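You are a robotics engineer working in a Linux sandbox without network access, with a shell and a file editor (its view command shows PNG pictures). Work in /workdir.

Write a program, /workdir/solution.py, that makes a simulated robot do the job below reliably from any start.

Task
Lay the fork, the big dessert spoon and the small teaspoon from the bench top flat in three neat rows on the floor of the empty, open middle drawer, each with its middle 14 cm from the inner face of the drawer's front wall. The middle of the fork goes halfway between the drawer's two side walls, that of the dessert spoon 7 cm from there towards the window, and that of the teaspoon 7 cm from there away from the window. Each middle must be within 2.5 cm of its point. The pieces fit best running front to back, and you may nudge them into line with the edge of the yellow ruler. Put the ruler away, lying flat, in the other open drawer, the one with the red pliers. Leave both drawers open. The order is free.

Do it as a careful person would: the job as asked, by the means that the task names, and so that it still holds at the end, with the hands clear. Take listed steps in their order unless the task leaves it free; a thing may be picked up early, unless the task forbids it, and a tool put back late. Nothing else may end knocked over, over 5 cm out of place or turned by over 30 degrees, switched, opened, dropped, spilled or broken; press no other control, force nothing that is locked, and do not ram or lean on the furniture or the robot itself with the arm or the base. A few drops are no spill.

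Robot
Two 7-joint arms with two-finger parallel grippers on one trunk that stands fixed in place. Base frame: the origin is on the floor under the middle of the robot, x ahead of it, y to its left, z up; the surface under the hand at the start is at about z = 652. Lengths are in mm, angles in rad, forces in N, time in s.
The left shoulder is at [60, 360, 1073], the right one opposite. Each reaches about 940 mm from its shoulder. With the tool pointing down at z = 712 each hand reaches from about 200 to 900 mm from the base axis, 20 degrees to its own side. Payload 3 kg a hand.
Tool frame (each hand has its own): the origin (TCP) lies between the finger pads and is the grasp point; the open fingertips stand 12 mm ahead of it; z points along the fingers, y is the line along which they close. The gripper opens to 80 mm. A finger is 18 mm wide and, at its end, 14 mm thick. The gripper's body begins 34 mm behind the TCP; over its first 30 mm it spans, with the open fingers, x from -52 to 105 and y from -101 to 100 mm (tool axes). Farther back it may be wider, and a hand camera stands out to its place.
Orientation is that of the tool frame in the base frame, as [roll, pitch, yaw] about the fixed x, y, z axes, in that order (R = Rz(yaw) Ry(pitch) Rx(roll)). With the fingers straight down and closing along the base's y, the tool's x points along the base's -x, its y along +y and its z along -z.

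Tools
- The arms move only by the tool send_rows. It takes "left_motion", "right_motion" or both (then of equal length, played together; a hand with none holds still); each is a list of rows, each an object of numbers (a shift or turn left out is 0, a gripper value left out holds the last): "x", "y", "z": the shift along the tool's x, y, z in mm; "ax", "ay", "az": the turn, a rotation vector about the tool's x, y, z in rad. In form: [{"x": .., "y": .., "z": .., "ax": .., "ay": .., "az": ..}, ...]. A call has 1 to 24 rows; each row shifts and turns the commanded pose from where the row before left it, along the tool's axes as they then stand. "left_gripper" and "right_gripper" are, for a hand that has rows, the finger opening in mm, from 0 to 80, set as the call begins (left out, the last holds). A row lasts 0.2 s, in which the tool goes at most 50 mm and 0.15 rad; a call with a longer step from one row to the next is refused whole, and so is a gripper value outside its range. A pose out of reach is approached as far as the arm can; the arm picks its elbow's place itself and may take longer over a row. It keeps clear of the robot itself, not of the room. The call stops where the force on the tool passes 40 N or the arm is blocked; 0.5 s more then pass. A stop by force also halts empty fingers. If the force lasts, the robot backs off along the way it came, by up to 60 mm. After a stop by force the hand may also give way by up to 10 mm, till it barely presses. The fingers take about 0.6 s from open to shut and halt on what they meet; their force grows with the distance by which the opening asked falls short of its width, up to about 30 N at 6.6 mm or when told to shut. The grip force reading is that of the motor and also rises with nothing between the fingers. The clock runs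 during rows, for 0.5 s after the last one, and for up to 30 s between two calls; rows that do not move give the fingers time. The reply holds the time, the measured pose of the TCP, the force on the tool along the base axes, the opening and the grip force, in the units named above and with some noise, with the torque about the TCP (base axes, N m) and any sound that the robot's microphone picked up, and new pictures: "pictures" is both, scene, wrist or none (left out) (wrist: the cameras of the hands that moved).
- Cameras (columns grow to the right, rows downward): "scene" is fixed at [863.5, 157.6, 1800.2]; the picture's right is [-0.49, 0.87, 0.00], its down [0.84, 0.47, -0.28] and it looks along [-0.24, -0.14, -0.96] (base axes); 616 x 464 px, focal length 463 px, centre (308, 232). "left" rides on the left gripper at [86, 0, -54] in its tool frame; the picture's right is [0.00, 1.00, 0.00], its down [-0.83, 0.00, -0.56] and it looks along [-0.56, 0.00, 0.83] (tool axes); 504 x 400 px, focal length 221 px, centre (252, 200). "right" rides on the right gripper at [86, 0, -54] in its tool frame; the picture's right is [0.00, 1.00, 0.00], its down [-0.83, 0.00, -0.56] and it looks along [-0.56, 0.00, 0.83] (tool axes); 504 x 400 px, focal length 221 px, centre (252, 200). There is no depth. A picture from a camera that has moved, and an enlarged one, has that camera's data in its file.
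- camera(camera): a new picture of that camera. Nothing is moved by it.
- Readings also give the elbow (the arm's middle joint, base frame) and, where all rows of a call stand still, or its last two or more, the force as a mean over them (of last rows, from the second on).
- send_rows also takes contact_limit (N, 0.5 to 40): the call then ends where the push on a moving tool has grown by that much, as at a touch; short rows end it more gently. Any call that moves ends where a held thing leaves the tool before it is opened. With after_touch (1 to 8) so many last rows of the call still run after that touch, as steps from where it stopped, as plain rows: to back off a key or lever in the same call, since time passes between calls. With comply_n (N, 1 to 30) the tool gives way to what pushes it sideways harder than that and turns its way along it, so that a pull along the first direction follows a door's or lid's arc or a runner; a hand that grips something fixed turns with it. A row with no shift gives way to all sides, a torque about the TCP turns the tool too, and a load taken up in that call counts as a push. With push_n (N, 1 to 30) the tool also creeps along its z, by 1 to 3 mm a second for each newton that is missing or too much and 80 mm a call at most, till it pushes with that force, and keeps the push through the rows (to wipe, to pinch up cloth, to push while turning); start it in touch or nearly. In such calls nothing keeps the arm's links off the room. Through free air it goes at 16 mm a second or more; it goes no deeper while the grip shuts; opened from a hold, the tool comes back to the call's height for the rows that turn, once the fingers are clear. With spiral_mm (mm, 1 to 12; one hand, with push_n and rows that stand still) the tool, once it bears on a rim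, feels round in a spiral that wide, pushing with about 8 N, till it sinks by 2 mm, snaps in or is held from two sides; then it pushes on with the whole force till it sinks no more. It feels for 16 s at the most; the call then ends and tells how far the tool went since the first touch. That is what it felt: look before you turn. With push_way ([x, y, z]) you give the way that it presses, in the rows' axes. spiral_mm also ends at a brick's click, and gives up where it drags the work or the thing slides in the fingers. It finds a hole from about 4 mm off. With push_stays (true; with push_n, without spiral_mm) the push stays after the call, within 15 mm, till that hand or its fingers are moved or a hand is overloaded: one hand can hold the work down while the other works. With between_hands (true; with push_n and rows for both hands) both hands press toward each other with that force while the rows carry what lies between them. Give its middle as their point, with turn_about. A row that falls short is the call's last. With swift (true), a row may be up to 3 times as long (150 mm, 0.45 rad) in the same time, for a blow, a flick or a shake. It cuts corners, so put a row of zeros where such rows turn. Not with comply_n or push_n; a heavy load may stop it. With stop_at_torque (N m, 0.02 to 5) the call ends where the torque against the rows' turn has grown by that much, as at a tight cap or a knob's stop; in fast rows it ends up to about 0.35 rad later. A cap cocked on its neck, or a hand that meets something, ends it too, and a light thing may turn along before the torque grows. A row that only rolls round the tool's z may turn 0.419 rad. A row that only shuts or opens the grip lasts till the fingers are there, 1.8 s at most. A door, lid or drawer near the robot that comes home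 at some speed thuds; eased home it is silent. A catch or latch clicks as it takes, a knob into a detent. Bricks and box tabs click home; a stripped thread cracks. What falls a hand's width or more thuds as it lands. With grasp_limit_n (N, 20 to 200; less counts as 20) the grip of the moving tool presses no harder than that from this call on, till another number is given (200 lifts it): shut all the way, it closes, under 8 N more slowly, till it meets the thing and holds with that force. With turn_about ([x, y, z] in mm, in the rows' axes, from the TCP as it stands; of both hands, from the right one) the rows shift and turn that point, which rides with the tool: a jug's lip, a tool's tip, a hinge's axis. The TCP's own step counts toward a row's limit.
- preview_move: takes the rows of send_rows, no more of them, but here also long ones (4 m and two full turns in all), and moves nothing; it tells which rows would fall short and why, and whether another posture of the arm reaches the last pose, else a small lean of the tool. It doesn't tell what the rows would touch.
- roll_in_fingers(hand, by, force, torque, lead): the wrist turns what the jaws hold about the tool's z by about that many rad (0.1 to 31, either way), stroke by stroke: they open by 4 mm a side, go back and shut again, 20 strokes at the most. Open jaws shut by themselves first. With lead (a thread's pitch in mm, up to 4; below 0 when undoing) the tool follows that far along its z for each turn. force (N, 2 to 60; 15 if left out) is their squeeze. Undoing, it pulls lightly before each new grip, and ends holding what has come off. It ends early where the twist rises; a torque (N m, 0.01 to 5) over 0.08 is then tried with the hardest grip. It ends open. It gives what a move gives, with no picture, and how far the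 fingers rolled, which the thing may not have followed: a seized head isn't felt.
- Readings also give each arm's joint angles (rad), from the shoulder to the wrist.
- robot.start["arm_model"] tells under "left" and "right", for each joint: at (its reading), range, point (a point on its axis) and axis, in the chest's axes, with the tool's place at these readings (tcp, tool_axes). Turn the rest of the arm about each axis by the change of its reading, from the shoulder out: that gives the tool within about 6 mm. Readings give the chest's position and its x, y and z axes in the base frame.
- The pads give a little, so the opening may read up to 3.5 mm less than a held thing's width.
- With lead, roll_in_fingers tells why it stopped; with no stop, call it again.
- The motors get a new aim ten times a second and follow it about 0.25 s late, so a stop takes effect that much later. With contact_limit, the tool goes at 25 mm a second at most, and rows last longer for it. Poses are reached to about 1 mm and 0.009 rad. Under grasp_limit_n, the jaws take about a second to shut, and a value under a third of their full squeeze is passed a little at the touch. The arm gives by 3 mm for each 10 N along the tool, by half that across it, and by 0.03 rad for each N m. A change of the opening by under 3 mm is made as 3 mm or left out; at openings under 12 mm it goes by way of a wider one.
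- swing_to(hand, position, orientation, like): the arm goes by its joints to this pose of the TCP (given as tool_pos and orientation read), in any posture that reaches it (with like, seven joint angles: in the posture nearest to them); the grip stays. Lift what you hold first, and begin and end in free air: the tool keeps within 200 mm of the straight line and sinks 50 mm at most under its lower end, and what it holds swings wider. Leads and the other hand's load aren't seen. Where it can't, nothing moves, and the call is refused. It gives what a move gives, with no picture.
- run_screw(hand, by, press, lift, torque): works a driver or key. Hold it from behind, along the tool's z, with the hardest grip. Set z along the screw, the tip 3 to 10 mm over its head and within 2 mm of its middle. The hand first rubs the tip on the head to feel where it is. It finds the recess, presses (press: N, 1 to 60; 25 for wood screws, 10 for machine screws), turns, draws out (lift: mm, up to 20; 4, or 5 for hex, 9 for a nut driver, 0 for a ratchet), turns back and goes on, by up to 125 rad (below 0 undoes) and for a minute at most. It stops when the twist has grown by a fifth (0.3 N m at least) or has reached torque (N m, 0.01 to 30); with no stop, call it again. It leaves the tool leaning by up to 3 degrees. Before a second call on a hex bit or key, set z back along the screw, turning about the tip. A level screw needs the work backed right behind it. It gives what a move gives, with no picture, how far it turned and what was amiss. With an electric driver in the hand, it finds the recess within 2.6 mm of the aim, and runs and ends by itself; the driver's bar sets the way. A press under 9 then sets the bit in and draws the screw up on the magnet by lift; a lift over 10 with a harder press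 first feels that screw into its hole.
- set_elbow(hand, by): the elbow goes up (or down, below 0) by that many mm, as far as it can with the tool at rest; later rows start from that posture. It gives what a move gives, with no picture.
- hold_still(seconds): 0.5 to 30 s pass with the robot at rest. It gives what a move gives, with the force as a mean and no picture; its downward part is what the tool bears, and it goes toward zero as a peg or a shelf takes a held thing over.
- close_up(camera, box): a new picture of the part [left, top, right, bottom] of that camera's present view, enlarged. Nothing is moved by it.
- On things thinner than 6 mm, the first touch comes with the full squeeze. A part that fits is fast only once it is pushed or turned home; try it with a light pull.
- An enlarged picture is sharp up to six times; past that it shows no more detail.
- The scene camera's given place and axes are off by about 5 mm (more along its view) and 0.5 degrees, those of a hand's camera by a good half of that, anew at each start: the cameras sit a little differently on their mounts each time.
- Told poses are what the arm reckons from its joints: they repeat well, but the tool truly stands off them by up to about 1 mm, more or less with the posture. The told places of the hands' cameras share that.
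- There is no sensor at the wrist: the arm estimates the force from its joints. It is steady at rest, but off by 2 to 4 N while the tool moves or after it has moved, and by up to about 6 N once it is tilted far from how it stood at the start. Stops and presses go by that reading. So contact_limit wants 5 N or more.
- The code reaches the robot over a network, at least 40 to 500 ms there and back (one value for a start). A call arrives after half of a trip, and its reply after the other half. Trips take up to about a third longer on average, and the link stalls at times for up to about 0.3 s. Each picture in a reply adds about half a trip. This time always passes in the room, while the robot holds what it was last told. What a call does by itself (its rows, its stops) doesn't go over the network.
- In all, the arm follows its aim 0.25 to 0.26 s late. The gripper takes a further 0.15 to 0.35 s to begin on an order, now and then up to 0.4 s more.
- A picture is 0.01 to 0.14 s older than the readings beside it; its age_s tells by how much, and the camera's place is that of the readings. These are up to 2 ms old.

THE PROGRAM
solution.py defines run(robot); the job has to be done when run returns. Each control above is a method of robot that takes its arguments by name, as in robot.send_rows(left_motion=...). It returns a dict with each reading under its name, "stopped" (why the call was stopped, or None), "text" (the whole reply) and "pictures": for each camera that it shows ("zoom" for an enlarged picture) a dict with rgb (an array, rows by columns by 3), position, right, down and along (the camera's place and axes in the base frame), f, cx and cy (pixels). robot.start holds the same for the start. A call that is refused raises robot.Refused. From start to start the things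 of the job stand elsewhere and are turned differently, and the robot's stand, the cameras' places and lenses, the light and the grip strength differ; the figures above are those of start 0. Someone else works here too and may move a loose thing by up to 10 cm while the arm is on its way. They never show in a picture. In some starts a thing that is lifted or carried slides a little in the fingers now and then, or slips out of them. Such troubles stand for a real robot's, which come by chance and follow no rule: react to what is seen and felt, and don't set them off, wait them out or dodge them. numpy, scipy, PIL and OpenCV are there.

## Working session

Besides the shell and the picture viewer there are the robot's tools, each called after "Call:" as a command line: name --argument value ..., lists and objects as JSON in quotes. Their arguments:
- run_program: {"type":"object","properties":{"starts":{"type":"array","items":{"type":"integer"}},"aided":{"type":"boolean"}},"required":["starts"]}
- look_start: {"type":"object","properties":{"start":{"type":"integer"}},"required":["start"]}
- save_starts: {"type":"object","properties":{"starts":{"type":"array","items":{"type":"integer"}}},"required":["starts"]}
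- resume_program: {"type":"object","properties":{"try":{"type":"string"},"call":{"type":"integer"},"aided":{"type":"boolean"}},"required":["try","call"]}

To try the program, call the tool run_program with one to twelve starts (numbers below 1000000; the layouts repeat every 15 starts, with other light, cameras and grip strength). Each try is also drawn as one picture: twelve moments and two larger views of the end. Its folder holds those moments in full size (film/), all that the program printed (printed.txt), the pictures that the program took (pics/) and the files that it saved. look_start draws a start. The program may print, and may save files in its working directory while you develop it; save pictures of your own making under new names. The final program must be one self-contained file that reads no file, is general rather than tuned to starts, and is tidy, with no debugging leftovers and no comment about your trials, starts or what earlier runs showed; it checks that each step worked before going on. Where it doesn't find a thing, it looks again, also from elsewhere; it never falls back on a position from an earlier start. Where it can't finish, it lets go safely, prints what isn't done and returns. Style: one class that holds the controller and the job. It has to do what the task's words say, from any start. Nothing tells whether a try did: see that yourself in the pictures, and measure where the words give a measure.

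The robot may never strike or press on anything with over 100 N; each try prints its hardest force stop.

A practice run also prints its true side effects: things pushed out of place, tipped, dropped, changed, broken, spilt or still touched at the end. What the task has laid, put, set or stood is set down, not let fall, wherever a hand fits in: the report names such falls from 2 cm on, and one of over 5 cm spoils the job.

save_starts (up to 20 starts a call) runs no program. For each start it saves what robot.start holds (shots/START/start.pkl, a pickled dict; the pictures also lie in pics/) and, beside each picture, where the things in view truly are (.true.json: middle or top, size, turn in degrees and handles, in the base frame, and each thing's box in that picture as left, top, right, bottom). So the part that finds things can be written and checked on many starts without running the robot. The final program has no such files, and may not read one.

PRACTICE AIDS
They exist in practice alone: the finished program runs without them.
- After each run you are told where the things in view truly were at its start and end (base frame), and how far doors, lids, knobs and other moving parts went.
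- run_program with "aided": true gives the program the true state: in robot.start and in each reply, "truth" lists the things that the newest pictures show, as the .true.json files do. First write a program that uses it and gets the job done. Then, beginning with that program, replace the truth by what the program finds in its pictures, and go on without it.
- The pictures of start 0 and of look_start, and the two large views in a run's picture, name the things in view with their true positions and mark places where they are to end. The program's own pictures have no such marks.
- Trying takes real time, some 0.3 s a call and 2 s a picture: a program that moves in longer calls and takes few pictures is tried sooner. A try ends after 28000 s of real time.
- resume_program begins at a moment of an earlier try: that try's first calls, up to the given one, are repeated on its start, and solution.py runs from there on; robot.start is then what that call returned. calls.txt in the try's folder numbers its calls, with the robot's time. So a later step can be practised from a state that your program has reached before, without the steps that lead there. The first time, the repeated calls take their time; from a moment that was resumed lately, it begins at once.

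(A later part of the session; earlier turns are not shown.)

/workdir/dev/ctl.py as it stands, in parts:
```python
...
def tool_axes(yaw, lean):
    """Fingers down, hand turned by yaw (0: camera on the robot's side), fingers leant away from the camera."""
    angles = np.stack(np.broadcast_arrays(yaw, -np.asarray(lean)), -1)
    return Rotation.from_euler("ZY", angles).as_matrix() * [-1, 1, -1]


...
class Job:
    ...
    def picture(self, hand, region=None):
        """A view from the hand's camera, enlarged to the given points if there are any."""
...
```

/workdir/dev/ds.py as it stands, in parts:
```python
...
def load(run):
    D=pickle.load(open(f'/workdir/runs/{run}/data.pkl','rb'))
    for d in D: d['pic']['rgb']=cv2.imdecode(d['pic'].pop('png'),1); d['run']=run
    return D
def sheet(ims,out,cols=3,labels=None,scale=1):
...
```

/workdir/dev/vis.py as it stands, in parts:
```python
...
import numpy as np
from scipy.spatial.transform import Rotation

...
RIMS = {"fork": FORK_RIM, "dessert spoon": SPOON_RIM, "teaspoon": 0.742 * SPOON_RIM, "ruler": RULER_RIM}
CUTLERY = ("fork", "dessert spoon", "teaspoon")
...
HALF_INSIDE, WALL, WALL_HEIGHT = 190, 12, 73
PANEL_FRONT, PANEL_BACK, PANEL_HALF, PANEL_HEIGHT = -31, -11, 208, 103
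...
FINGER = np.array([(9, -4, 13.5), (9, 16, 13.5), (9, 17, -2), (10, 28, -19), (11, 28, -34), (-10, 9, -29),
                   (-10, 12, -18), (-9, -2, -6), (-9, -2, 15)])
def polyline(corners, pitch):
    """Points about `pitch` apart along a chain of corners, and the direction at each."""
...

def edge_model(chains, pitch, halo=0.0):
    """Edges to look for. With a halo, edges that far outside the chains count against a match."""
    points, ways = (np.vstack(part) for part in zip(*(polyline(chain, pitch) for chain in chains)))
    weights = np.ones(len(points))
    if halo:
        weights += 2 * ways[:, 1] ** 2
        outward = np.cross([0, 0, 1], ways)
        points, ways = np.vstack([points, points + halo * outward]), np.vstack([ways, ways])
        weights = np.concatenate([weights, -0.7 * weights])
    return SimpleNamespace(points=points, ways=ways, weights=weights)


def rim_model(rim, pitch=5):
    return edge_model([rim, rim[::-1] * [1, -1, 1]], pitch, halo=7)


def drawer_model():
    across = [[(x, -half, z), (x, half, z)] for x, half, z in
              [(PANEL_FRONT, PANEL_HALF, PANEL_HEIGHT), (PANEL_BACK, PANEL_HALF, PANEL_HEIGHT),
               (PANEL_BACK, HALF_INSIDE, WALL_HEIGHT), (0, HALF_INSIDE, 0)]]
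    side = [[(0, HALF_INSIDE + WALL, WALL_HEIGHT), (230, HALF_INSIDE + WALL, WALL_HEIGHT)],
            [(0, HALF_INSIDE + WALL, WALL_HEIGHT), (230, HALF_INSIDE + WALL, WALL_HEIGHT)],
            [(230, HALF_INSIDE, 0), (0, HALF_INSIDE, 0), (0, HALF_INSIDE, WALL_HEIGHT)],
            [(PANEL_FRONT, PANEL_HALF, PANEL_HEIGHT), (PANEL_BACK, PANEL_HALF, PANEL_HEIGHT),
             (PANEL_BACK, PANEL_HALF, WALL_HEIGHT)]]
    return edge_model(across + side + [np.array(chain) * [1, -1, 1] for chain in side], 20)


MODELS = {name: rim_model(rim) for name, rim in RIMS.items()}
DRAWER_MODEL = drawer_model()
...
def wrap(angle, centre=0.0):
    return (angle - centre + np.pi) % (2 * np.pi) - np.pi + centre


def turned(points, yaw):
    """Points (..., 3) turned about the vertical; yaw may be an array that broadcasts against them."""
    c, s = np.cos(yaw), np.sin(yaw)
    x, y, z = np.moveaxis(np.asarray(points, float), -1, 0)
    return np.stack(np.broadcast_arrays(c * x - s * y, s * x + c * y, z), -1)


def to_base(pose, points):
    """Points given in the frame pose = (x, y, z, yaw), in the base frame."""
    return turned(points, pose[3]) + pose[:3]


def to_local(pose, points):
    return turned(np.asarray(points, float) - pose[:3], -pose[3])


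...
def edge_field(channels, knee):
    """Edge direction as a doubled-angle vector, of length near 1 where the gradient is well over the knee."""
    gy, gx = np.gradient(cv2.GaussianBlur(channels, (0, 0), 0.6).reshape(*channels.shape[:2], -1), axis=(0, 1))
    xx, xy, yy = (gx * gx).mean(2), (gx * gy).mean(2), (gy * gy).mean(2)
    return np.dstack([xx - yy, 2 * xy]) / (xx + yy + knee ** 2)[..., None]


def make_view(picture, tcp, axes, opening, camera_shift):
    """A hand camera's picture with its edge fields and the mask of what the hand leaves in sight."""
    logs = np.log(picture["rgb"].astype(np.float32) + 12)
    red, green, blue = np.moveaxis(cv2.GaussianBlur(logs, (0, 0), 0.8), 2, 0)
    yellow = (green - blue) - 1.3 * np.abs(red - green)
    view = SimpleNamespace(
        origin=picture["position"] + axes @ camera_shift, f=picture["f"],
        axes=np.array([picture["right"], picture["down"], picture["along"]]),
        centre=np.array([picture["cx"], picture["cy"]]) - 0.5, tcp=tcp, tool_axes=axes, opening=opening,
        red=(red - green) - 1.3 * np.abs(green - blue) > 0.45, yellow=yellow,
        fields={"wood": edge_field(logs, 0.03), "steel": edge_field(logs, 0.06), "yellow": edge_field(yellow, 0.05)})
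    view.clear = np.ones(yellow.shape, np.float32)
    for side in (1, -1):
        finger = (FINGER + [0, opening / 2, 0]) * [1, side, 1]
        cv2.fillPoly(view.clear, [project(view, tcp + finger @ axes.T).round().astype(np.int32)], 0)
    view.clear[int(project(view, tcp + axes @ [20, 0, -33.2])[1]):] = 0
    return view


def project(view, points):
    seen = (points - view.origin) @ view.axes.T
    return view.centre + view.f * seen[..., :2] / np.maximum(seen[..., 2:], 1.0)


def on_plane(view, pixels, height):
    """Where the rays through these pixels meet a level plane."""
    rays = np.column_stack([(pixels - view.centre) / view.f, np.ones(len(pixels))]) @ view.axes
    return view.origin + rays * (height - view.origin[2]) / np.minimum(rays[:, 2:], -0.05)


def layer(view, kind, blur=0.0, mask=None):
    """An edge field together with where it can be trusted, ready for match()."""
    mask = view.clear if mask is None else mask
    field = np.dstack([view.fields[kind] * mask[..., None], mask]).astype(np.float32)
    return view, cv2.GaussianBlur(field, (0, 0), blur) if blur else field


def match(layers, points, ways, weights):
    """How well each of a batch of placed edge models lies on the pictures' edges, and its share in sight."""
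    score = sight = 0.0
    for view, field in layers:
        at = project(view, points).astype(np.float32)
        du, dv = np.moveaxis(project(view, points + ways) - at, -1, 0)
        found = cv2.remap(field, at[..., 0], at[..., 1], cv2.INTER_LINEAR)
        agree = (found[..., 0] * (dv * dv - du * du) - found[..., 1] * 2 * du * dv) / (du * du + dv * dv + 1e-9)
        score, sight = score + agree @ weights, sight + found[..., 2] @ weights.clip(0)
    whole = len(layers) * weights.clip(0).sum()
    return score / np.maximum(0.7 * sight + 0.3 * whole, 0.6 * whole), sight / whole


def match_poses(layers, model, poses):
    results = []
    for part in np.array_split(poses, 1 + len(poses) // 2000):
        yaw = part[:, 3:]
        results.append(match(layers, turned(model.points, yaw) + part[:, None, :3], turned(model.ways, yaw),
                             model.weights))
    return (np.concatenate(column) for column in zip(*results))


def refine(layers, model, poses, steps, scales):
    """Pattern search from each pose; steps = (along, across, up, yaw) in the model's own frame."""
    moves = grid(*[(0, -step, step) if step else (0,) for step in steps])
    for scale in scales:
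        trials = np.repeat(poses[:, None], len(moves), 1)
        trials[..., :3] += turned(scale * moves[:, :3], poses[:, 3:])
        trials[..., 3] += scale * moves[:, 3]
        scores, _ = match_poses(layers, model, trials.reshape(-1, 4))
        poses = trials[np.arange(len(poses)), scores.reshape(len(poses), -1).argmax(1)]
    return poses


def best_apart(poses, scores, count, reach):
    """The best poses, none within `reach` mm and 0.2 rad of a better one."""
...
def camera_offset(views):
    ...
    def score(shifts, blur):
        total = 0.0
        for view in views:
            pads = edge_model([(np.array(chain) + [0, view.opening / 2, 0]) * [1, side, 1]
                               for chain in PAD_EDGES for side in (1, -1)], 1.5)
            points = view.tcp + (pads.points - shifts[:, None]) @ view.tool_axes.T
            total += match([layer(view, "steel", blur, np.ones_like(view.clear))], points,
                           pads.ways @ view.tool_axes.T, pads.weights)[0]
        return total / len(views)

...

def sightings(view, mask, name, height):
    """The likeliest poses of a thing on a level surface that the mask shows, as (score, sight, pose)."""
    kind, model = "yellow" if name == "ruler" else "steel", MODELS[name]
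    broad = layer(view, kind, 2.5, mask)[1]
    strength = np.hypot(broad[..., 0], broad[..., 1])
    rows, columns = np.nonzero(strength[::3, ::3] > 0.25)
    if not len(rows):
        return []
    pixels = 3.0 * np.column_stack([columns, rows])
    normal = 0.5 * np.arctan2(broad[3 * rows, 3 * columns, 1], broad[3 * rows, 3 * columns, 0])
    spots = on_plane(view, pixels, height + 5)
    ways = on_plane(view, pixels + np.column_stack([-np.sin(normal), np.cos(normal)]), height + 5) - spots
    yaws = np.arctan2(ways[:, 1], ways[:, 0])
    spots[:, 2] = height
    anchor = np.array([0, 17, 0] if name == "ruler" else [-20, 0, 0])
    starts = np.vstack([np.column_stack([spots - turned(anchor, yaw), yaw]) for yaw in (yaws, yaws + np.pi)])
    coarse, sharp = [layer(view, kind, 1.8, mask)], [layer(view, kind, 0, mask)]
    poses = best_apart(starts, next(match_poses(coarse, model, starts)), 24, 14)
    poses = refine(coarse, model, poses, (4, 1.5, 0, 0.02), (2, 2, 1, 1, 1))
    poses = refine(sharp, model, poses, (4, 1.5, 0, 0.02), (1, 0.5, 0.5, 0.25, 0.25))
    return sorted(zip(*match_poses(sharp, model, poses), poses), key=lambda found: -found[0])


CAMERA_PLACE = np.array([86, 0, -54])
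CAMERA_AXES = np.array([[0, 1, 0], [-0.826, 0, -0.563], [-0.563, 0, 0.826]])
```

```bash
cd /workdir && cp dev/solution_aided_v1.py solution.py && cat dev/tv.py | head -12; cat > dev/t1.py <<'E'
import sys; sys.path.insert(0,'/workdir/dev')
from ds import *
ims=[];labs=[]
for r in ['006_start0','006_start5','006_start13']:
    D=load(r); L=[(i,d) for i,d in enumerate(D) if d['label']=='look' and d['cam']=='left']
    print(r,[(i,int(d['pose']['left'][0][2]),int(d['pic']['f'])) for i,d in L])
    for i,d in L[:4]: ims.append(d['pic']['rgb']); labs.append(f'{r} {i}')
sheet(ims,'/tmp/a.png',4,labs,scale=0.9)
E
python3 dev/t1.py
```

```text
from ds import *
from vis import *
import time
def mk(d,shift=np.zeros(3)):
    p,R,w=d['pose'][d['cam']]
    if R is None: R=np.diag([-1.,1,-1])
    return make_view(d['pic'],p,R,w,shift)
def tdraw(d):
    c=d['truth']['silverware drawer inside' if d['cam']=='left' else 'tool drawer inside']['top']; return np.array([c[0]-160,c[1],652,0])
def draw(im,v,P,col=(0,255,0)):
    for q in project(v,P): cv2.circle(im,(int(round(q[0])),int(round(q[1]))),0,col,-1)
if __name__=='__main__':
006_start0 [(4, 1040, 220), (5, 909, 220), (6, 840, 220), (11, 922, 418), (12, 909, 220), (13, 840, 220), (18, 923, 416), (19, 909, 220), (20, 839, 220), (25, 922, 418)]
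006_start5 [(4, 1042, 220), (5, 909, 220), (6, 840, 220), (11, 924, 416), (12, 911, 220), (13, 839, 220), (18, 924, 416), (19, 910, 220), (20, 839, 220), (25, 925, 420)]
006_start13 [(4, 1036, 220), (5, 910, 220), (6, 840, 220), (8, 920, 415), (9, 908, 220), (10, 840, 220), (15, 919, 418), (16, 910, 220), (17, 840, 220), (22, 920, 416), (23, 908, 220), (24, 840, 220), (29, 919, 416)]
```

View /tmp/a.png

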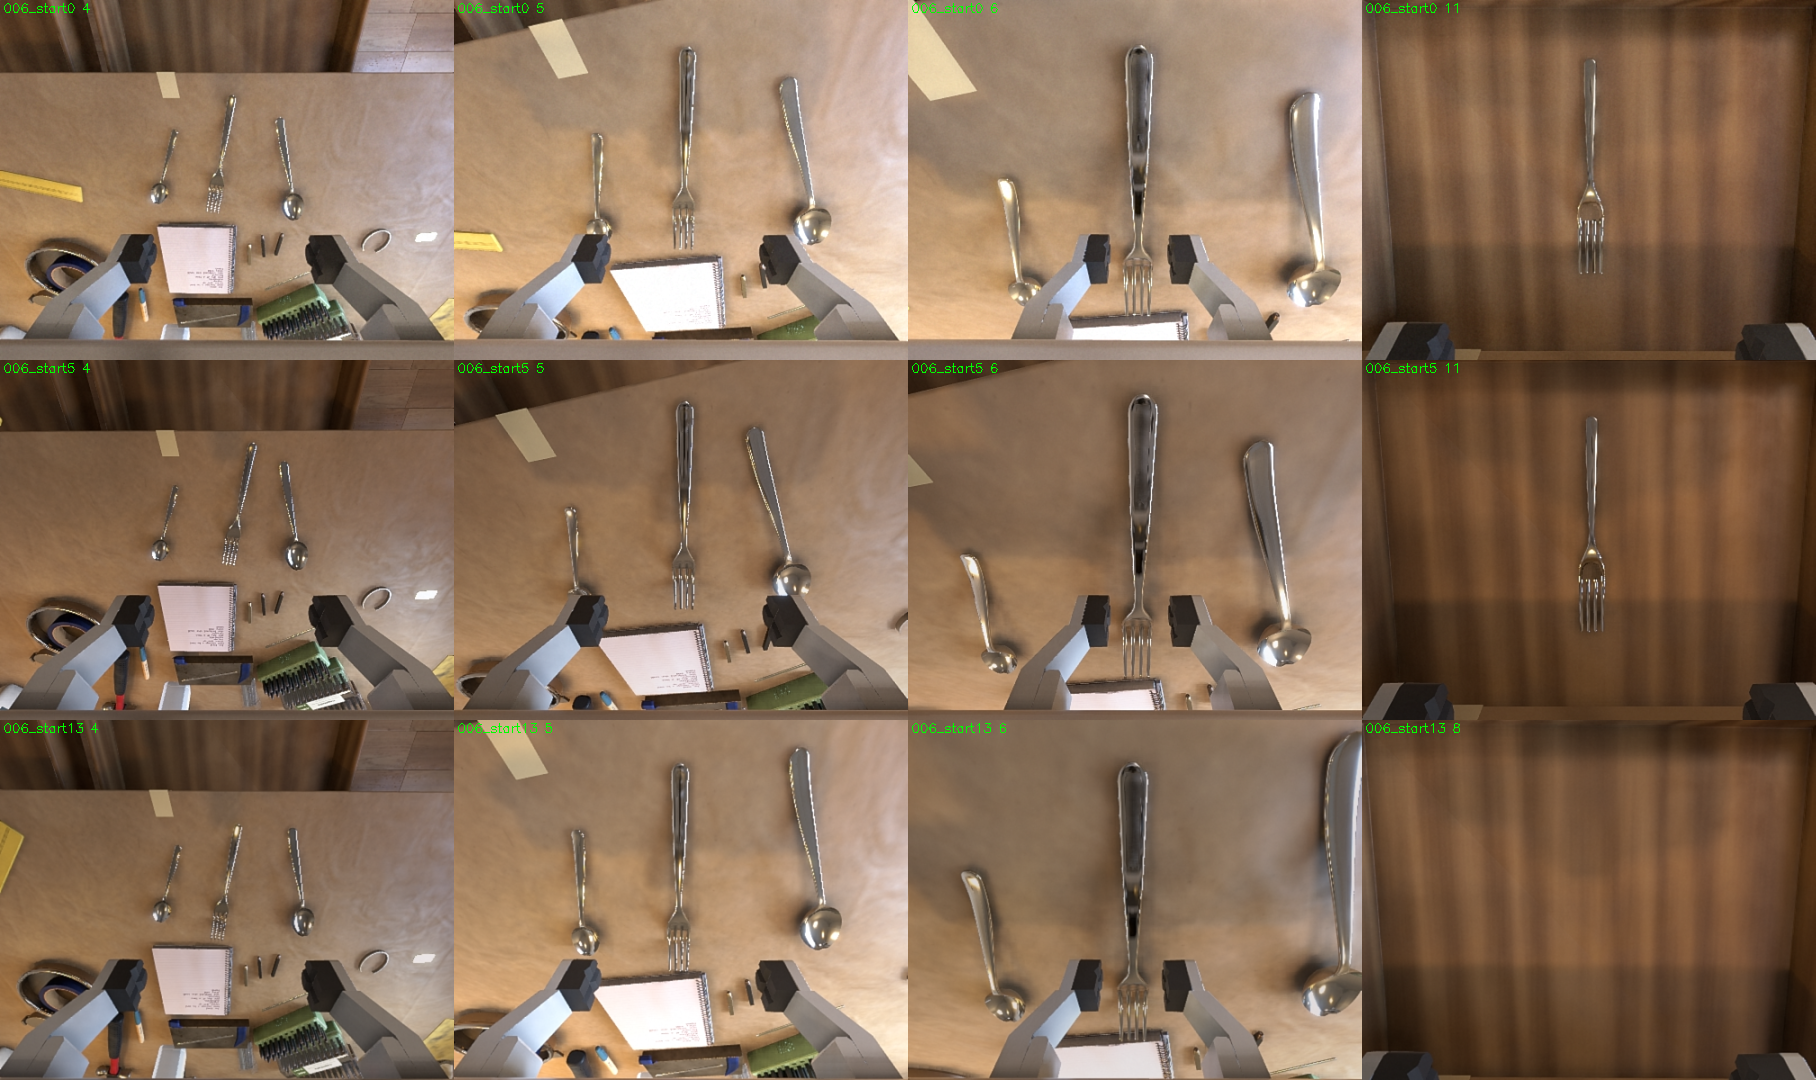

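```bash
cd /workdir && cat > dev/t2.py <<'E'
import sys; sys.path.insert(0,'/workdir/dev')
from ds import *
ims=[];labs=[]
def med(x,k):
    s=cv2.resize(x,None,fx=.25,fy=.25,interpolation=cv2.INTER_AREA)
    from scipy.ndimage import median_filter
    return cv2.resize(median_filter(s,k),x.shape[::-1],interpolation=cv2.INTER_LINEAR)
for r,i in [('006_start0',4),('006_start7',5),('006_start12',12),('006_start9',25),('006_start2',25)]:
    d=load(r)[i]; rgb=d['pic']['rgb']
    L=np.log(rgb.astype(np.float32)+12); S=cv2.GaussianBlur(L,(0,0),0.8)
    c=S[...,0]-S[...,2]; l=L.mean(2)
    grey=(med(c,15)-c)
    fine=np.abs(cv2.GaussianBlur(l,(0,0),0.6)-cv2.GaussianBlur(l,(0,0),2.0)); fine=cv2.GaussianBlur(fine,(0,0),1.5)
    dl=cv2.GaussianBlur(l,(0,0),0.8)-med(l,15)
    u=lambda x:(np.clip(x,0,1)*255).astype(np.uint8)
    ims+=[rgb,u(grey/0.4+0.2),u(fine/0.12),u(np.abs(dl)/0.6)]; labs+=[r,'grey','fine','lum']
sheet(ims,'/tmp/a.png',4,labs,scale=0.8)
E
python3 dev/t2.py
```

```text
(no output)
```

View /tmp/a.png

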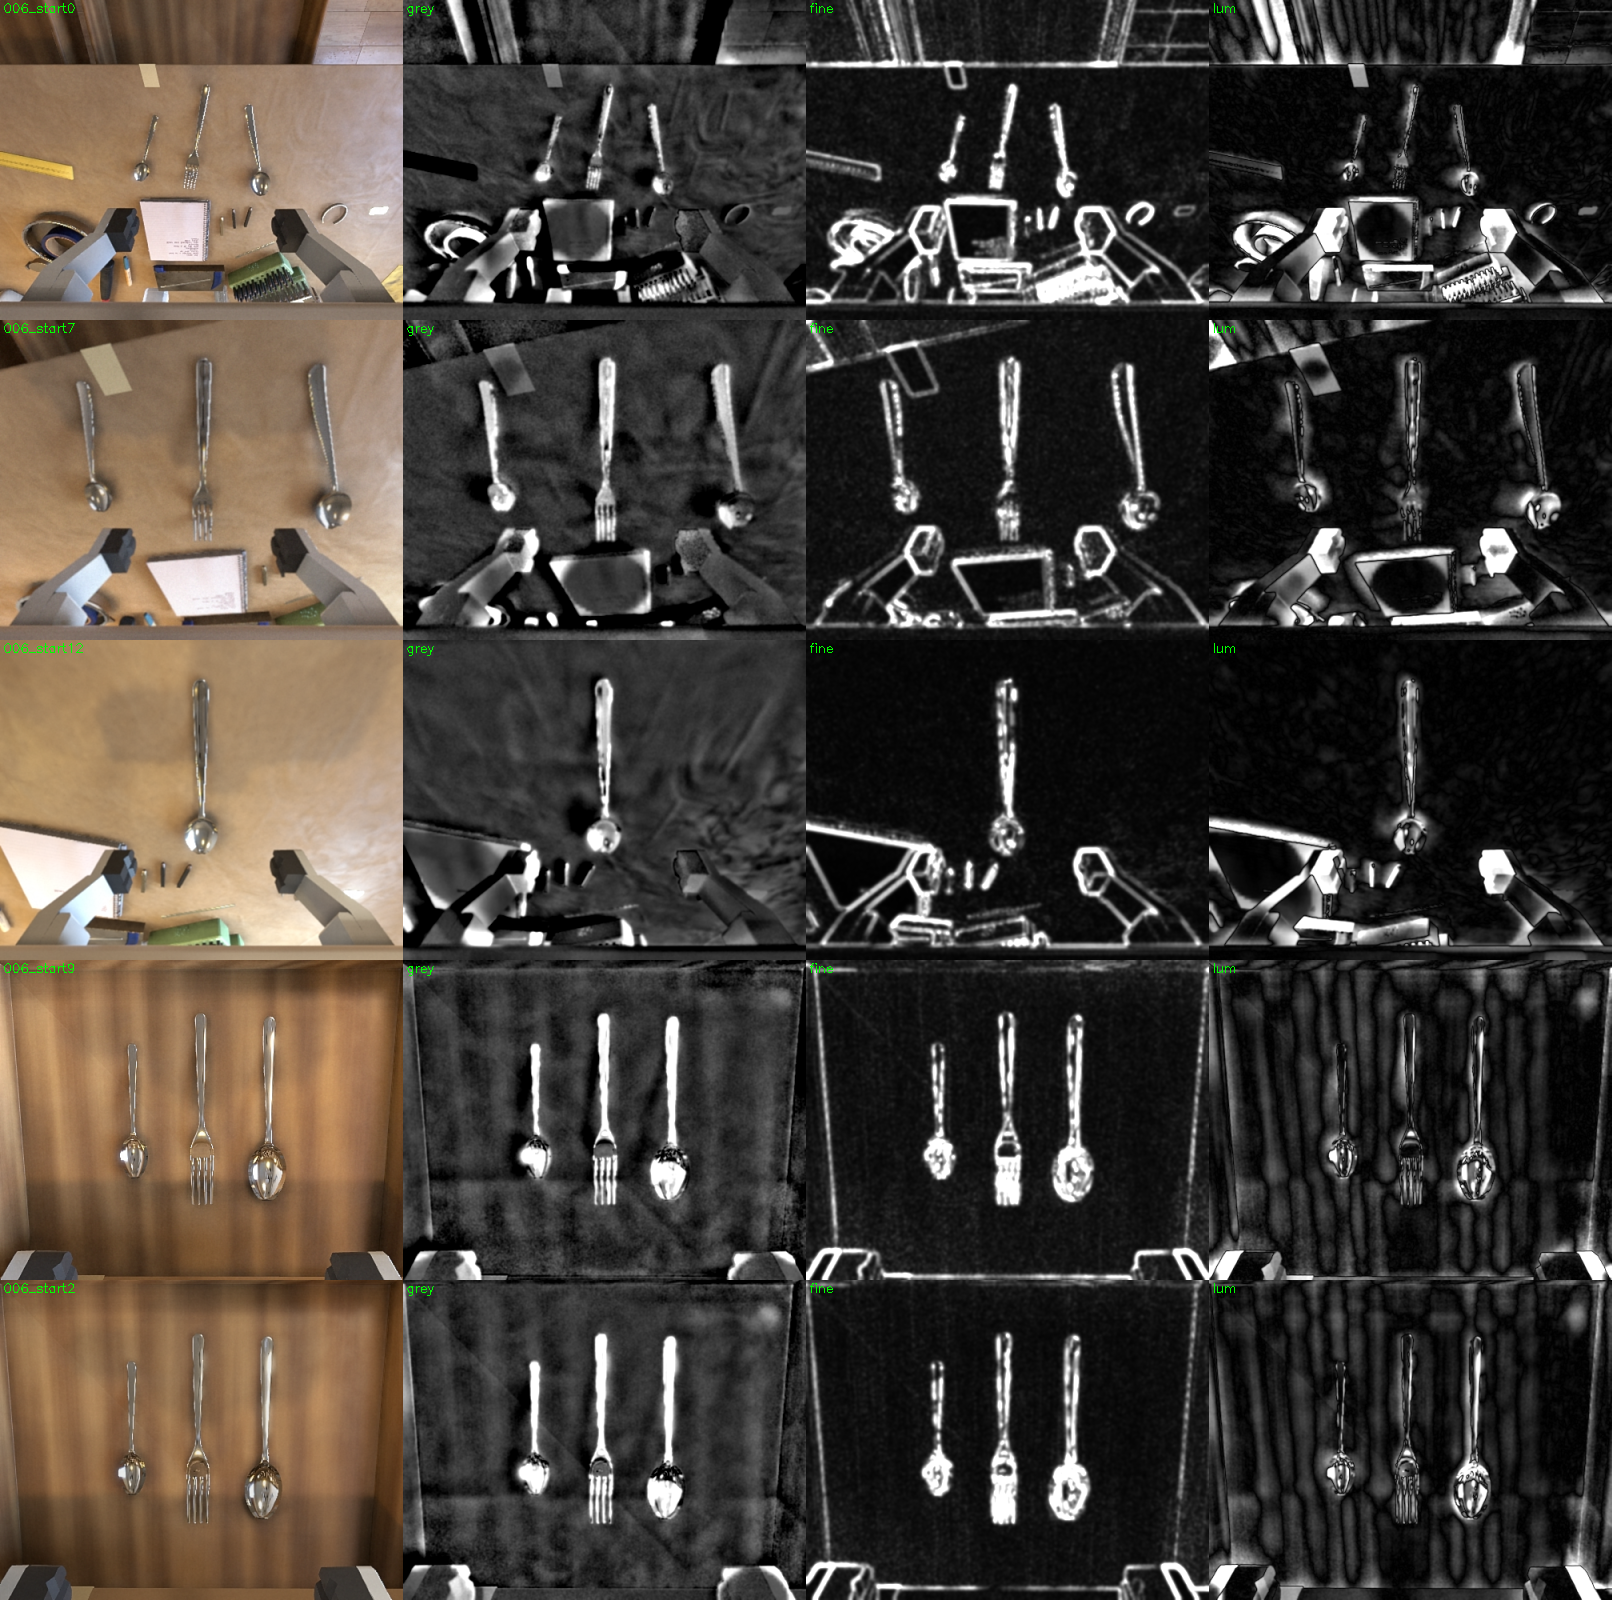

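```bash
cd /workdir && cp dev/vis.py dev/vis_v1.py && python3 - <<'E'
s=open('dev/vis.py').read()
old=s[s.index('def edge_model('):s.index('def drawer_model(')]
new='''def edge_model(chains, pitch):
    points, ways = (np.vstack(part) for part in zip(*(polyline(chain, pitch) for chain in chains)))
    return SimpleNamespace(points=points, ways=ways, area=None)


def thing_model(rim):
    """A thing's outline, and points inside and just outside it, grouped into its two ends and four stretches."""
    model = edge_model([rim, rim[::-1] * [1, -1, 1]], 5)
    length = rim[-1, 0]
    outward = np.cross([0, 0, 1], model.ways)
    core = model.points[model.points[:, 1] > 0]
    inside = np.vstack([core * [0.98, share, 1] for share in (-0.65, 0, 0.65)])
    outside = np.vstack([model.points + gap * outward for gap in (4.5, 8)])
    caps = np.array([(end * (length + gap), side, rim[0 if end < 0 else -1, 2])
                     for end in (-1, 1) for gap in (4, 8, 13) for side in (-3, 0, 3)])
    model.area = np.vstack([inside, outside, caps])
    kind = np.repeat([0, 1, 2], [len(inside), len(outside), len(caps)])
    share = model.area[:, 0] / length
    stretches = [(low <= share) & (share < high) for low, high in ((-2, -0.5), (-0.5, 0), (0, 0.5), (0.5, 2))]
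    ends = [end * model.area[:, 0] > length - 12 for end in (-1, 1)]
    model.inner = np.array([part & (kind == 0) for part in stretches + ends], np.float32).T
    model.outer = np.array([part & (kind == 1) for part in stretches] + [part & (kind == 2) for part in ends],
                           np.float32).T
    return model


'''
s=s.replace(old,new).replace('rim_model(rim) for','thing_model(rim) for')
old=s[s.index('def make_view('):s.index('def project(')]
new='''def steel_map(logs):
    """Near 1 where the picture is greyer than its surroundings or has fine glints and lines."""
    warmth = cv2.GaussianBlur(logs[..., 0] - logs[..., 2], (0, 0), 0.8)
    small = cv2.resize(warmth, None, fx=0.25, fy=0.25, interpolation=cv2.INTER_AREA)
    greyer = cv2.resize(median_filter(small, 19), warmth.shape[::-1]) - warmth
    light, disc = cv2.GaussianBlur(logs.mean(2), (0, 0), 0.6), cv2.getStructuringElement(cv2.MORPH_ELLIPSE, (7, 7))
    glints = cv2.morphologyEx(light, cv2.MORPH_CLOSE, disc) - cv2.morphologyEx(light, cv2.MORPH_OPEN, disc)
    return np.maximum((greyer - 0.04) / 0.12, (glints - 0.1) / 0.2).clip(0, 1)


def make_view(picture, tcp, axes, opening, camera_shift):
    """A hand camera's picture with its edge fields, colour maps and the mask of what the hand leaves in sight."""
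    logs = np.log(picture["rgb"].astype(np.float32) + 12)
    red, green, blue = np.moveaxis(cv2.GaussianBlur(logs, (0, 0), 0.8), 2, 0)
    yellow = (green - blue) - 1.3 * np.abs(red - green)
    view = SimpleNamespace(
        origin=picture["position"] + axes @ camera_shift, f=picture["f"],
        axes=np.array([picture["right"], picture["down"], picture["along"]]),
        centre=np.array([picture["cx"], picture["cy"]]) - 0.5, tcp=tcp, tool_axes=axes, opening=opening,
        red=(red - green) - 1.3 * np.abs(green - blue) > 0.45,
        fields={"wood": edge_field(logs, 0.03), "steel": edge_field(logs, 0.06), "yellow": edge_field(yellow, 0.05)},
        maps={"wood": np.zeros_like(yellow), "steel": steel_map(logs), "yellow": ((yellow - 0.15) / 0.2).clip(0, 1)})
    view.clear = np.ones(yellow.shape, np.float32)
    for side in (1, -1):
        finger = (FINGER + [0, opening / 2, 0]) * [1, side, 1]
        cv2.fillPoly(view.clear, [project(view, tcp + finger @ axes.T).round().astype(np.int32)], 0)
    view.clear[int(project(view, tcp + axes @ [20, 0, -33.2])[1]):] = 0
    return view


'''
s=s.replace(old,new).replace('from scipy.spatial','from scipy.ndimage import median_filter\nfrom scipy.spatial')
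old=s[s.index('def layer('):s.index('def refine(')]
new='''def layer(view, kind, blur=0.0, mask=None):
    """An edge field and a colour map, together with where they can be trusted."""
    mask = view.clear if mask is None else mask
    field = (np.dstack([view.fields[kind], view.maps[kind], np.ones_like(mask)]) * mask[..., None]).astype(np.float32)
    return view, cv2.GaussianBlur(field, (0, 0), blur) if blur else field


def sample(field, pixels):
    pixels = pixels.astype(np.float32)
    return cv2.remap(field, pixels[..., 0], pixels[..., 1], cv2.INTER_LINEAR)


def match_edges(layers, points, ways):
    """How well each of a batch of placed outlines lies on the pictures' edges, and its share in sight."""
    score = sight = 0.0
    for view, field in layers:
        at = project(view, points)
        du, dv = np.moveaxis(project(view, points + ways) - at, -1, 0)
        found = sample(field, at)
        agree = (found[..., 0] * (dv * dv - du * du) - found[..., 1] * 2 * du * dv) / (du * du + dv * dv + 1e-9)
        score, sight = score + agree.mean(1) / len(layers), sight + found[..., 3].mean(1) / len(layers)
    return score / np.maximum(0.7 * sight + 0.3, 0.6), sight


def match_area(layers, model, points):
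    """How well each of a batch of placed shapes stands out from its surroundings, in all of its parts."""
    found = sum(sample(field, project(view, points)) for view, field in layers) / len(layers)
    level = [(found[..., 2] @ part + 0.1 * unseen * part.sum(0)) / (found[..., 3] @ part + 0.1 * part.sum(0))
             for part, unseen in ((model.inner, 0.5), (model.outer, 0.15))]
    contrast = level[0] - level[1]
    return 0.7 * contrast.mean(1) + 0.3 * contrast.min(1)


def match_poses(layers, model, poses):
    results = []
    for part in np.array_split(poses, 1 + len(poses) // 2000):
        origin, yaw = part[:, None, :3], part[:, 3:]
        score, sight = match_edges(layers, turned(model.points, yaw) + origin, turned(model.ways, yaw))
        if model.area is not None:
            score = 0.4 * score + 0.8 * match_area(layers, model, turned(model.area, yaw) + origin)
        results.append((score, sight))
    return (np.concatenate(column) for column in zip(*results))


'''
s=s.replace(old,new)
s=s.replace('''            total += match([layer(view, "steel", blur, np.ones_like(view.clear))], points,
                           pads.ways @ view.tool_axes.T, pads.weights)[0]''','''            total += match_edges([layer(view, "steel", blur, np.ones_like(view.clear))], points,
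                                 pads.ways @ view.tool_axes.T)[0]''')
old=s[s.index('def sightings('):s.index('CAMERA_PLACE =')]
new='''def sightings(view, mask, name, height, expected=()):
    """The likeliest poses of a thing on a level surface that the mask shows, as (score, sight, pose)."""
    kind, model = "yellow" if name == "ruler" else "steel", MODELS[name]
    broad = layer(view, kind, 2.5, mask)[1]
    rows, columns = np.nonzero(((np.hypot(broad[..., 0], broad[..., 1]) > 0.12) & (broad[..., 2] > 0.3))[::3, ::3])
    if not len(rows):
        return []
    pixels = 3.0 * np.column_stack([columns, rows])
    normal = 0.5 * np.arctan2(broad[3 * rows, 3 * columns, 1], broad[3 * rows, 3 * columns, 0])
    spots = on_plane(view, pixels, height + 5)
    ways = on_plane(view, pixels + np.column_stack([-np.sin(normal), np.cos(normal)]), height + 5) - spots
    yaws = np.arctan2(ways[:, 1], ways[:, 0])
    spots[:, 2] = height
    anchor = np.array([0, 17, 0] if name == "ruler" else [-25, 0, 0])
    starts = np.vstack([np.column_stack([spots - turned(anchor, yaw), yaw]) for yaw in (yaws, yaws + np.pi)])
    coarse, sharp = [layer(view, kind, 1.8, mask)], [layer(view, kind, 0, mask)]
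    poses = np.vstack([best_apart(starts, next(match_poses(coarse, model, starts)), 16, 14), *expected])
    poses = refine(coarse, model, poses, (4, 1.5, 0, 0.02), (2, 2, 1, 1, 1))
    poses = refine(sharp, model, poses, (4, 1.5, 0, 0.02), (1, 0.5, 0.5, 0.25, 0.25))
    return sorted(zip(*match_poses(sharp, model, poses), poses), key=lambda found: -found[0])


def surface_masks(view, bench, drawer):
    """Which pixels show the bench top (with what overhangs it), and which the drawer's floor."""
    pixels = np.indices(view.clear.shape)[::-1].reshape(2, -1).T
    on_top = to_local(bench, on_plane(view, pixels, bench[2]))
    on_floor = on_top[:, 0] < -3
    for height, front in ((0, -3), (WALL_HEIGHT, -3), (PANEL_HEIGHT, PANEL_BACK)):
        x, y, _ = to_local(drawer, on_plane(view, pixels, drawer[2] + height)).T
        on_floor &= (x > front) & (np.abs(y) < HALF_INSIDE + (3 if height < PANEL_HEIGHT else 200))
    return [view.clear * mask.reshape(view.clear.shape) for mask in (on_top[:, 0] < 480, on_floor)]


'''
s=s.replace(old,new)
open('dev/vis.py','w').write(s)
E
cat > dev/tv4.py <<'E'
import sys; sys.path.insert(0,'/workdir/dev')
from ds import *
from vis import *
import time, pickle
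from multiprocessing import Pool
cv2.setNumThreads(1)
def tpose(t):
    return np.array([*t['centre'][:2],800 if t['centre'][2]>780 else 652,np.radians(t['yaw'])])
def one(run):
    out=[]
    for i,d in enumerate(load(run)):
        if d['label']!='look': continue
        h=d['cam']; v=make_view(d['pic'],*d['pose'][h],d['shift']); t0=time.time()
        masks=surface_masks(v,d['bench'],d['drawers'][h])
        for n in (CUTLERY if h=='left' else ('ruler',)):
            C=[]
            for m,z in zip(masks,(d['bench'][2],d['drawers'][h][2])):
                C+=[c for c in sightings(v,m,n,z) if z<700 or to_local(d['bench'],c[2][:3])[0]>-10]
            tp=tpose(d['truth'][n]); 
            sight=list(match_poses([layer(v,'steel',0,masks[int(tp[2]<700)])],MODELS[n],tp[None]))[1][0]
            out.append(dict(run=run,i=i,n=n,C=C,tp=tp,sight=sight,z=d['pose'][h][0][2],f=d['pic']['f'],all={k:tpose(d['truth'][k]) for k in RIMS if k in d['truth']},dt=time.time()-t0))
    return out
if __name__=='__main__':
    runs=sys.argv[1:] or [r.split('/')[-2] for r in glob.glob('/workdir/runs/006*/data.pkl')]
    with Pool(8) as p: R=sum(p.map(one,runs),[])
    pickle.dump(R,open('/tmp/R.pkl','wb'))
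E
cat > dev/tv5.py <<'E'
import sys; sys.path.insert(0,'/workdir/dev')
from vis import *
import pickle, collections
np.set_printoptions(precision=2,suppress=True,linewidth=200)
R=pickle.load(open('/tmp/R.pkl','rb')); G=collections.defaultdict(list); F=[]
for r in R:
    tp=r['tp']; ok=lambda p:np.hypot(*(p-tp)[:2])<20 and abs(p[2]-tp[2])<30 and (abs(np.sin(p[3]-tp[3]))<.15 if r['n']=='ruler' else abs(wrap(p[3]-tp[3]))<.2)
    T=[c for c in r['C'] if ok(c[2])]
    cls='drawerview' if r['f']>300 and r['z']<960 else 'over' if r['z']>960 else 'hover' if r['z']>870 or 730<r['z']<800 else 'low'
    if r['sight']>0.8:
        c=max(T,key=lambda c:c[0]) if T else None
        e=to_local(tp,c[2][:3]) if c else np.zeros(3)
        G[r['n'],cls].append((c[0] if c else 0,e[0],e[1],np.degrees(wrap(2*(c[2][3]-tp[3]))/2) if c else 0,r['run'],r['i']))
    for c in r['C']:
        if not ok(c[2]):
            on=[k for k,q in r['all'].items() if abs(q[2]-c[2][2])<30 and abs(to_local(q,c[2][:3])[1])<20 and abs(to_local(q,c[2][:3])[0])<130]
            F.append((round(c[0],2),round(c[1],2),r['n'],on,r['run'],r['i'],cls,c[2]))
for k in sorted(G):
    a=np.array([g[:4] for g in G[k]]); w=min(G[k])
    print(f'{k[0]:14s}{k[1]:11s}',len(a),'score',np.percentile(a[:,0],[0,10,50]),'along',np.array([a[:,1].mean(),np.abs(a[:,1]).max()]),'across',np.array([a[:,2].mean(),np.abs(a[:,2]).max()]),'yaw',np.abs(a[:,3]).max().round(1),w[4:])
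F.sort(key=lambda f:-f[0])
print('false, on nothing'); [print(f) for f in [f for f in F if not f[3]][:8]]
print('false, on other'); [print(f) for f in [f for f in F if f[3] and f[2] not in f[3]][:6]]
print('false, on self'); [print(f) for f in [f for f in F if f[2] in f[3]][:6]]
print('time',np.mean([r['dt'] for r in R if r['n']=='teaspoon']))
E
nproc; export OMP_NUM_THREADS=1 OPENBLAS_NUM_THREADS=1; time python3 dev/tv4.py && python3 dev/tv5.py | sed 's/np.float64//g; s/np.float32//g'
```

```text
2
dessert spoon drawerview  24 score [0.86 0.9  0.95] along [-0.24  3.22] across [-0.64  2.68] yaw 0.8 ('006_start12', 25)
dessert spoon hover       26 score [0.66 0.69 0.77] along [4.35 9.52] across [0.46 2.08] yaw 2.2 ('006_start0', 12)
dessert spoon low         24 score [0.   0.   0.52] along [ 5.24 16.13] across [0.53 5.88] yaw 5.3 ('006_start0', 6)
dessert spoon over        12 score [0.83 0.85 0.88] along [2.26 5.73] across [1.87 3.52] yaw 0.7 ('006_start0', 4)
fork          drawerview  36 score [0.89 0.89 0.94] along [-1.73  4.18] across [-0.39  2.63] yaw 1.1 ('006_start12', 25)
fork          hover       13 score [0.8  0.82 0.88] along [-1.02  3.14] across [-0.03  2.21] yaw 1.6 ('006_start0', 5)
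fork          low         13 score [0.58 0.61 0.67] along [0.74 7.16] across [-0.4   1.97] yaw 1.3 ('006_start9', 6)
fork          over        12 score [0.76 0.78 0.86] along [-1.31  4.87] across [1.29 2.67] yaw 1.0 ('006_start7', 4)
ruler         drawerview  14 score [0.96 0.98 1.07] along [0.1  1.52] across [-0.27  2.33] yaw 0.8 ('006_start7', 32)
ruler         hover       14 score [0.73 0.78 0.85] along [-1.19 19.97] across [0.02 0.68] yaw 0.7 ('006_start0', 27)
ruler         low         1 score [0.81 0.81 0.81] along [1.81 1.81] across [-0.29  0.29] yaw 0.4 ('006_start13', 32)
ruler         over        12 score [0.97 0.99 1.08] along [-0.23  3.56] across [0.15 2.78] yaw 0.7 ('006_start7', 26)
teaspoon      drawerview  12 score [0.83 0.86 0.89] along [-1.32  4.74] across [0.04 1.89] yaw 0.8 ('006_start0', 25)
teaspoon      hover       24 score [0.66 0.74 0.82] along [ 3.03 12.47] across [-1.03  5.21] yaw 2.1 ('006_start0', 5)
teaspoon      low         22 score [0.   0.72 0.8 ] along [ 3.46 13.07] across [-1.25  7.18] yaw 3.7 ('006_start10', 6)
teaspoon      over        12 score [0.67 0.76 0.79] along [2.61 7.68] across [-0.7   2.66] yaw 1.5 ('006_start4', 4)
false, on nothing
((0.68), (0.54), 'teaspoon', [], '006_start6', 13, 'low', array([945.36, 266.27, 799.52,   3.27]))
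((0.68), (0.59), 'teaspoon', [], '006_start6', 13, 'low', array([946.38, 266.74, 799.52,   3.27]))
((0.68), (1.0), 'teaspoon', [], '006_start14', 13, 'low', array([894.04, 254.78, 798.48,   3.08]))
((0.67), (0.96), 'teaspoon', [], '006_start14', 13, 'low', array([893.99, 254.04, 798.48,   3.11]))
((0.66), (0.98), 'fork', [], '006_start6', 4, 'over', array([1012.27,  207.68,  799.52,   -0.06]))
((0.65), (0.98), 'fork', [], '006_start12', 4, 'over', array([1009.8 ,  257.94,  799.48,   -0.06]))
((0.65), (0.98), 'fork', [], '006_start12', 4, 'over', array([1009.71,  257.85,  799.48,   -0.06]))
((0.65), (0.5), 'teaspoon', [], '006_start12', 13, 'low', array([939.64, 318.29, 799.48,   3.24]))
false, on other
((0.82), (1.0), 'dessert spoon', ['fork'], '006_start7', 11, 'drawerview', array([525.36, 196.15, 654.48,  -0.  ]))
((0.81), (1.0), 'dessert spoon', ['fork'], '006_start7', 11, 'drawerview', array([525.14, 195.91, 654.48,  -0.  ]))
((0.81), (1.0), 'dessert spoon', ['fork'], '006_start7', 11, 'drawerview', array([525.24, 195.97, 654.48,  -0.  ]))
((0.81), (1.0), 'dessert spoon', ['fork'], '006_start7', 11, 'drawerview', array([525.75, 195.94, 654.48,  -0.  ]))
((0.8), (1.0), 'dessert spoon', ['fork'], '006_start5', 18, 'drawerview', array([523.64, 247.81, 654.48,   0.  ]))
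((0.8), (1.0), 'dessert spoon', ['fork'], '006_start5', 18, 'drawerview', array([523.35, 247.72, 654.48,  -0.  ]))
false, on self
((0.8), (0.87), 'ruler', ['ruler'], '006_start13', 37, 'hover', array([ 562.96, -170.25,  649.52,    1.5 ]))
((0.8), (0.88), 'ruler', ['ruler'], '006_start13', 37, 'hover', array([ 562.75, -169.92,  649.52,    4.65]))
((0.8), (0.88), 'ruler', ['ruler'], '006_start13', 37, 'hover', array([ 562.57, -169.74,  649.52,    4.64]))
((0.77), (0.75), 'ruler', ['ruler'], '006_start2', 27, 'hover', array([ 748.34, -250.08,  800.52,    4.44]))
((0.77), (0.75), 'ruler', ['ruler'], '006_start2', 27, 'hover', array([ 748.03, -250.15,  800.52,    4.44]))
((0.77), (0.74), 'ruler', ['ruler'], '006_start2', 27, 'hover', array([ 748.02, -250.24,  800.52,    4.43]))
time 2.0068049983978273
real	0m52.605s
user	1m37.937s
sys	0m3.649s
```

```bash
cd /workdir && cat > dev/t3.py <<'E'
import sys; sys.path.insert(0,'/workdir/dev')
from tv4 import *
ims=[]
for r,lst in [('006_start0',[(12,'dessert spoon'),(13,'dessert spoon'),(19,'teaspoon'),(20,'teaspoon'),(5,'fork'),(6,'fork'),(25,'dessert spoon'),(25,'teaspoon')]),('006_start14',[(12,'dessert spoon'),(13,'dessert spoon'),(19,'teaspoon'),(20,'teaspoon'),(5,'fork'),(6,'fork'),(25,'dessert spoon'),(25,'teaspoon')])]:
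  D=load(r)
  for i,n in lst:
    d=D[i]; v=make_view(d['pic'],*d['pose']['left'],d['shift']); tp=tpose(d['truth'][n])
    q=project(v,to_base(tp,MODELS[n].points)); lo=np.maximum(q.min(0)-14,0).astype(int); hi=(q.max(0)+14).astype(int)
    K=560/(hi-lo)[1]
    im=cv2.resize(d['pic']['rgb'][lo[1]:hi[1],lo[0]:hi[0]],None,fx=K,fy=K,interpolation=cv2.INTER_CUBIC)
    for p in (q-lo+.5)*K: cv2.circle(im,(int(p[0]),int(p[1])),1,(0,255,0),-1)
    ims.append(im)
sheet(ims,'/tmp/a.png',8)
E
python3 dev/t3.py
```

```text
(no output)
```

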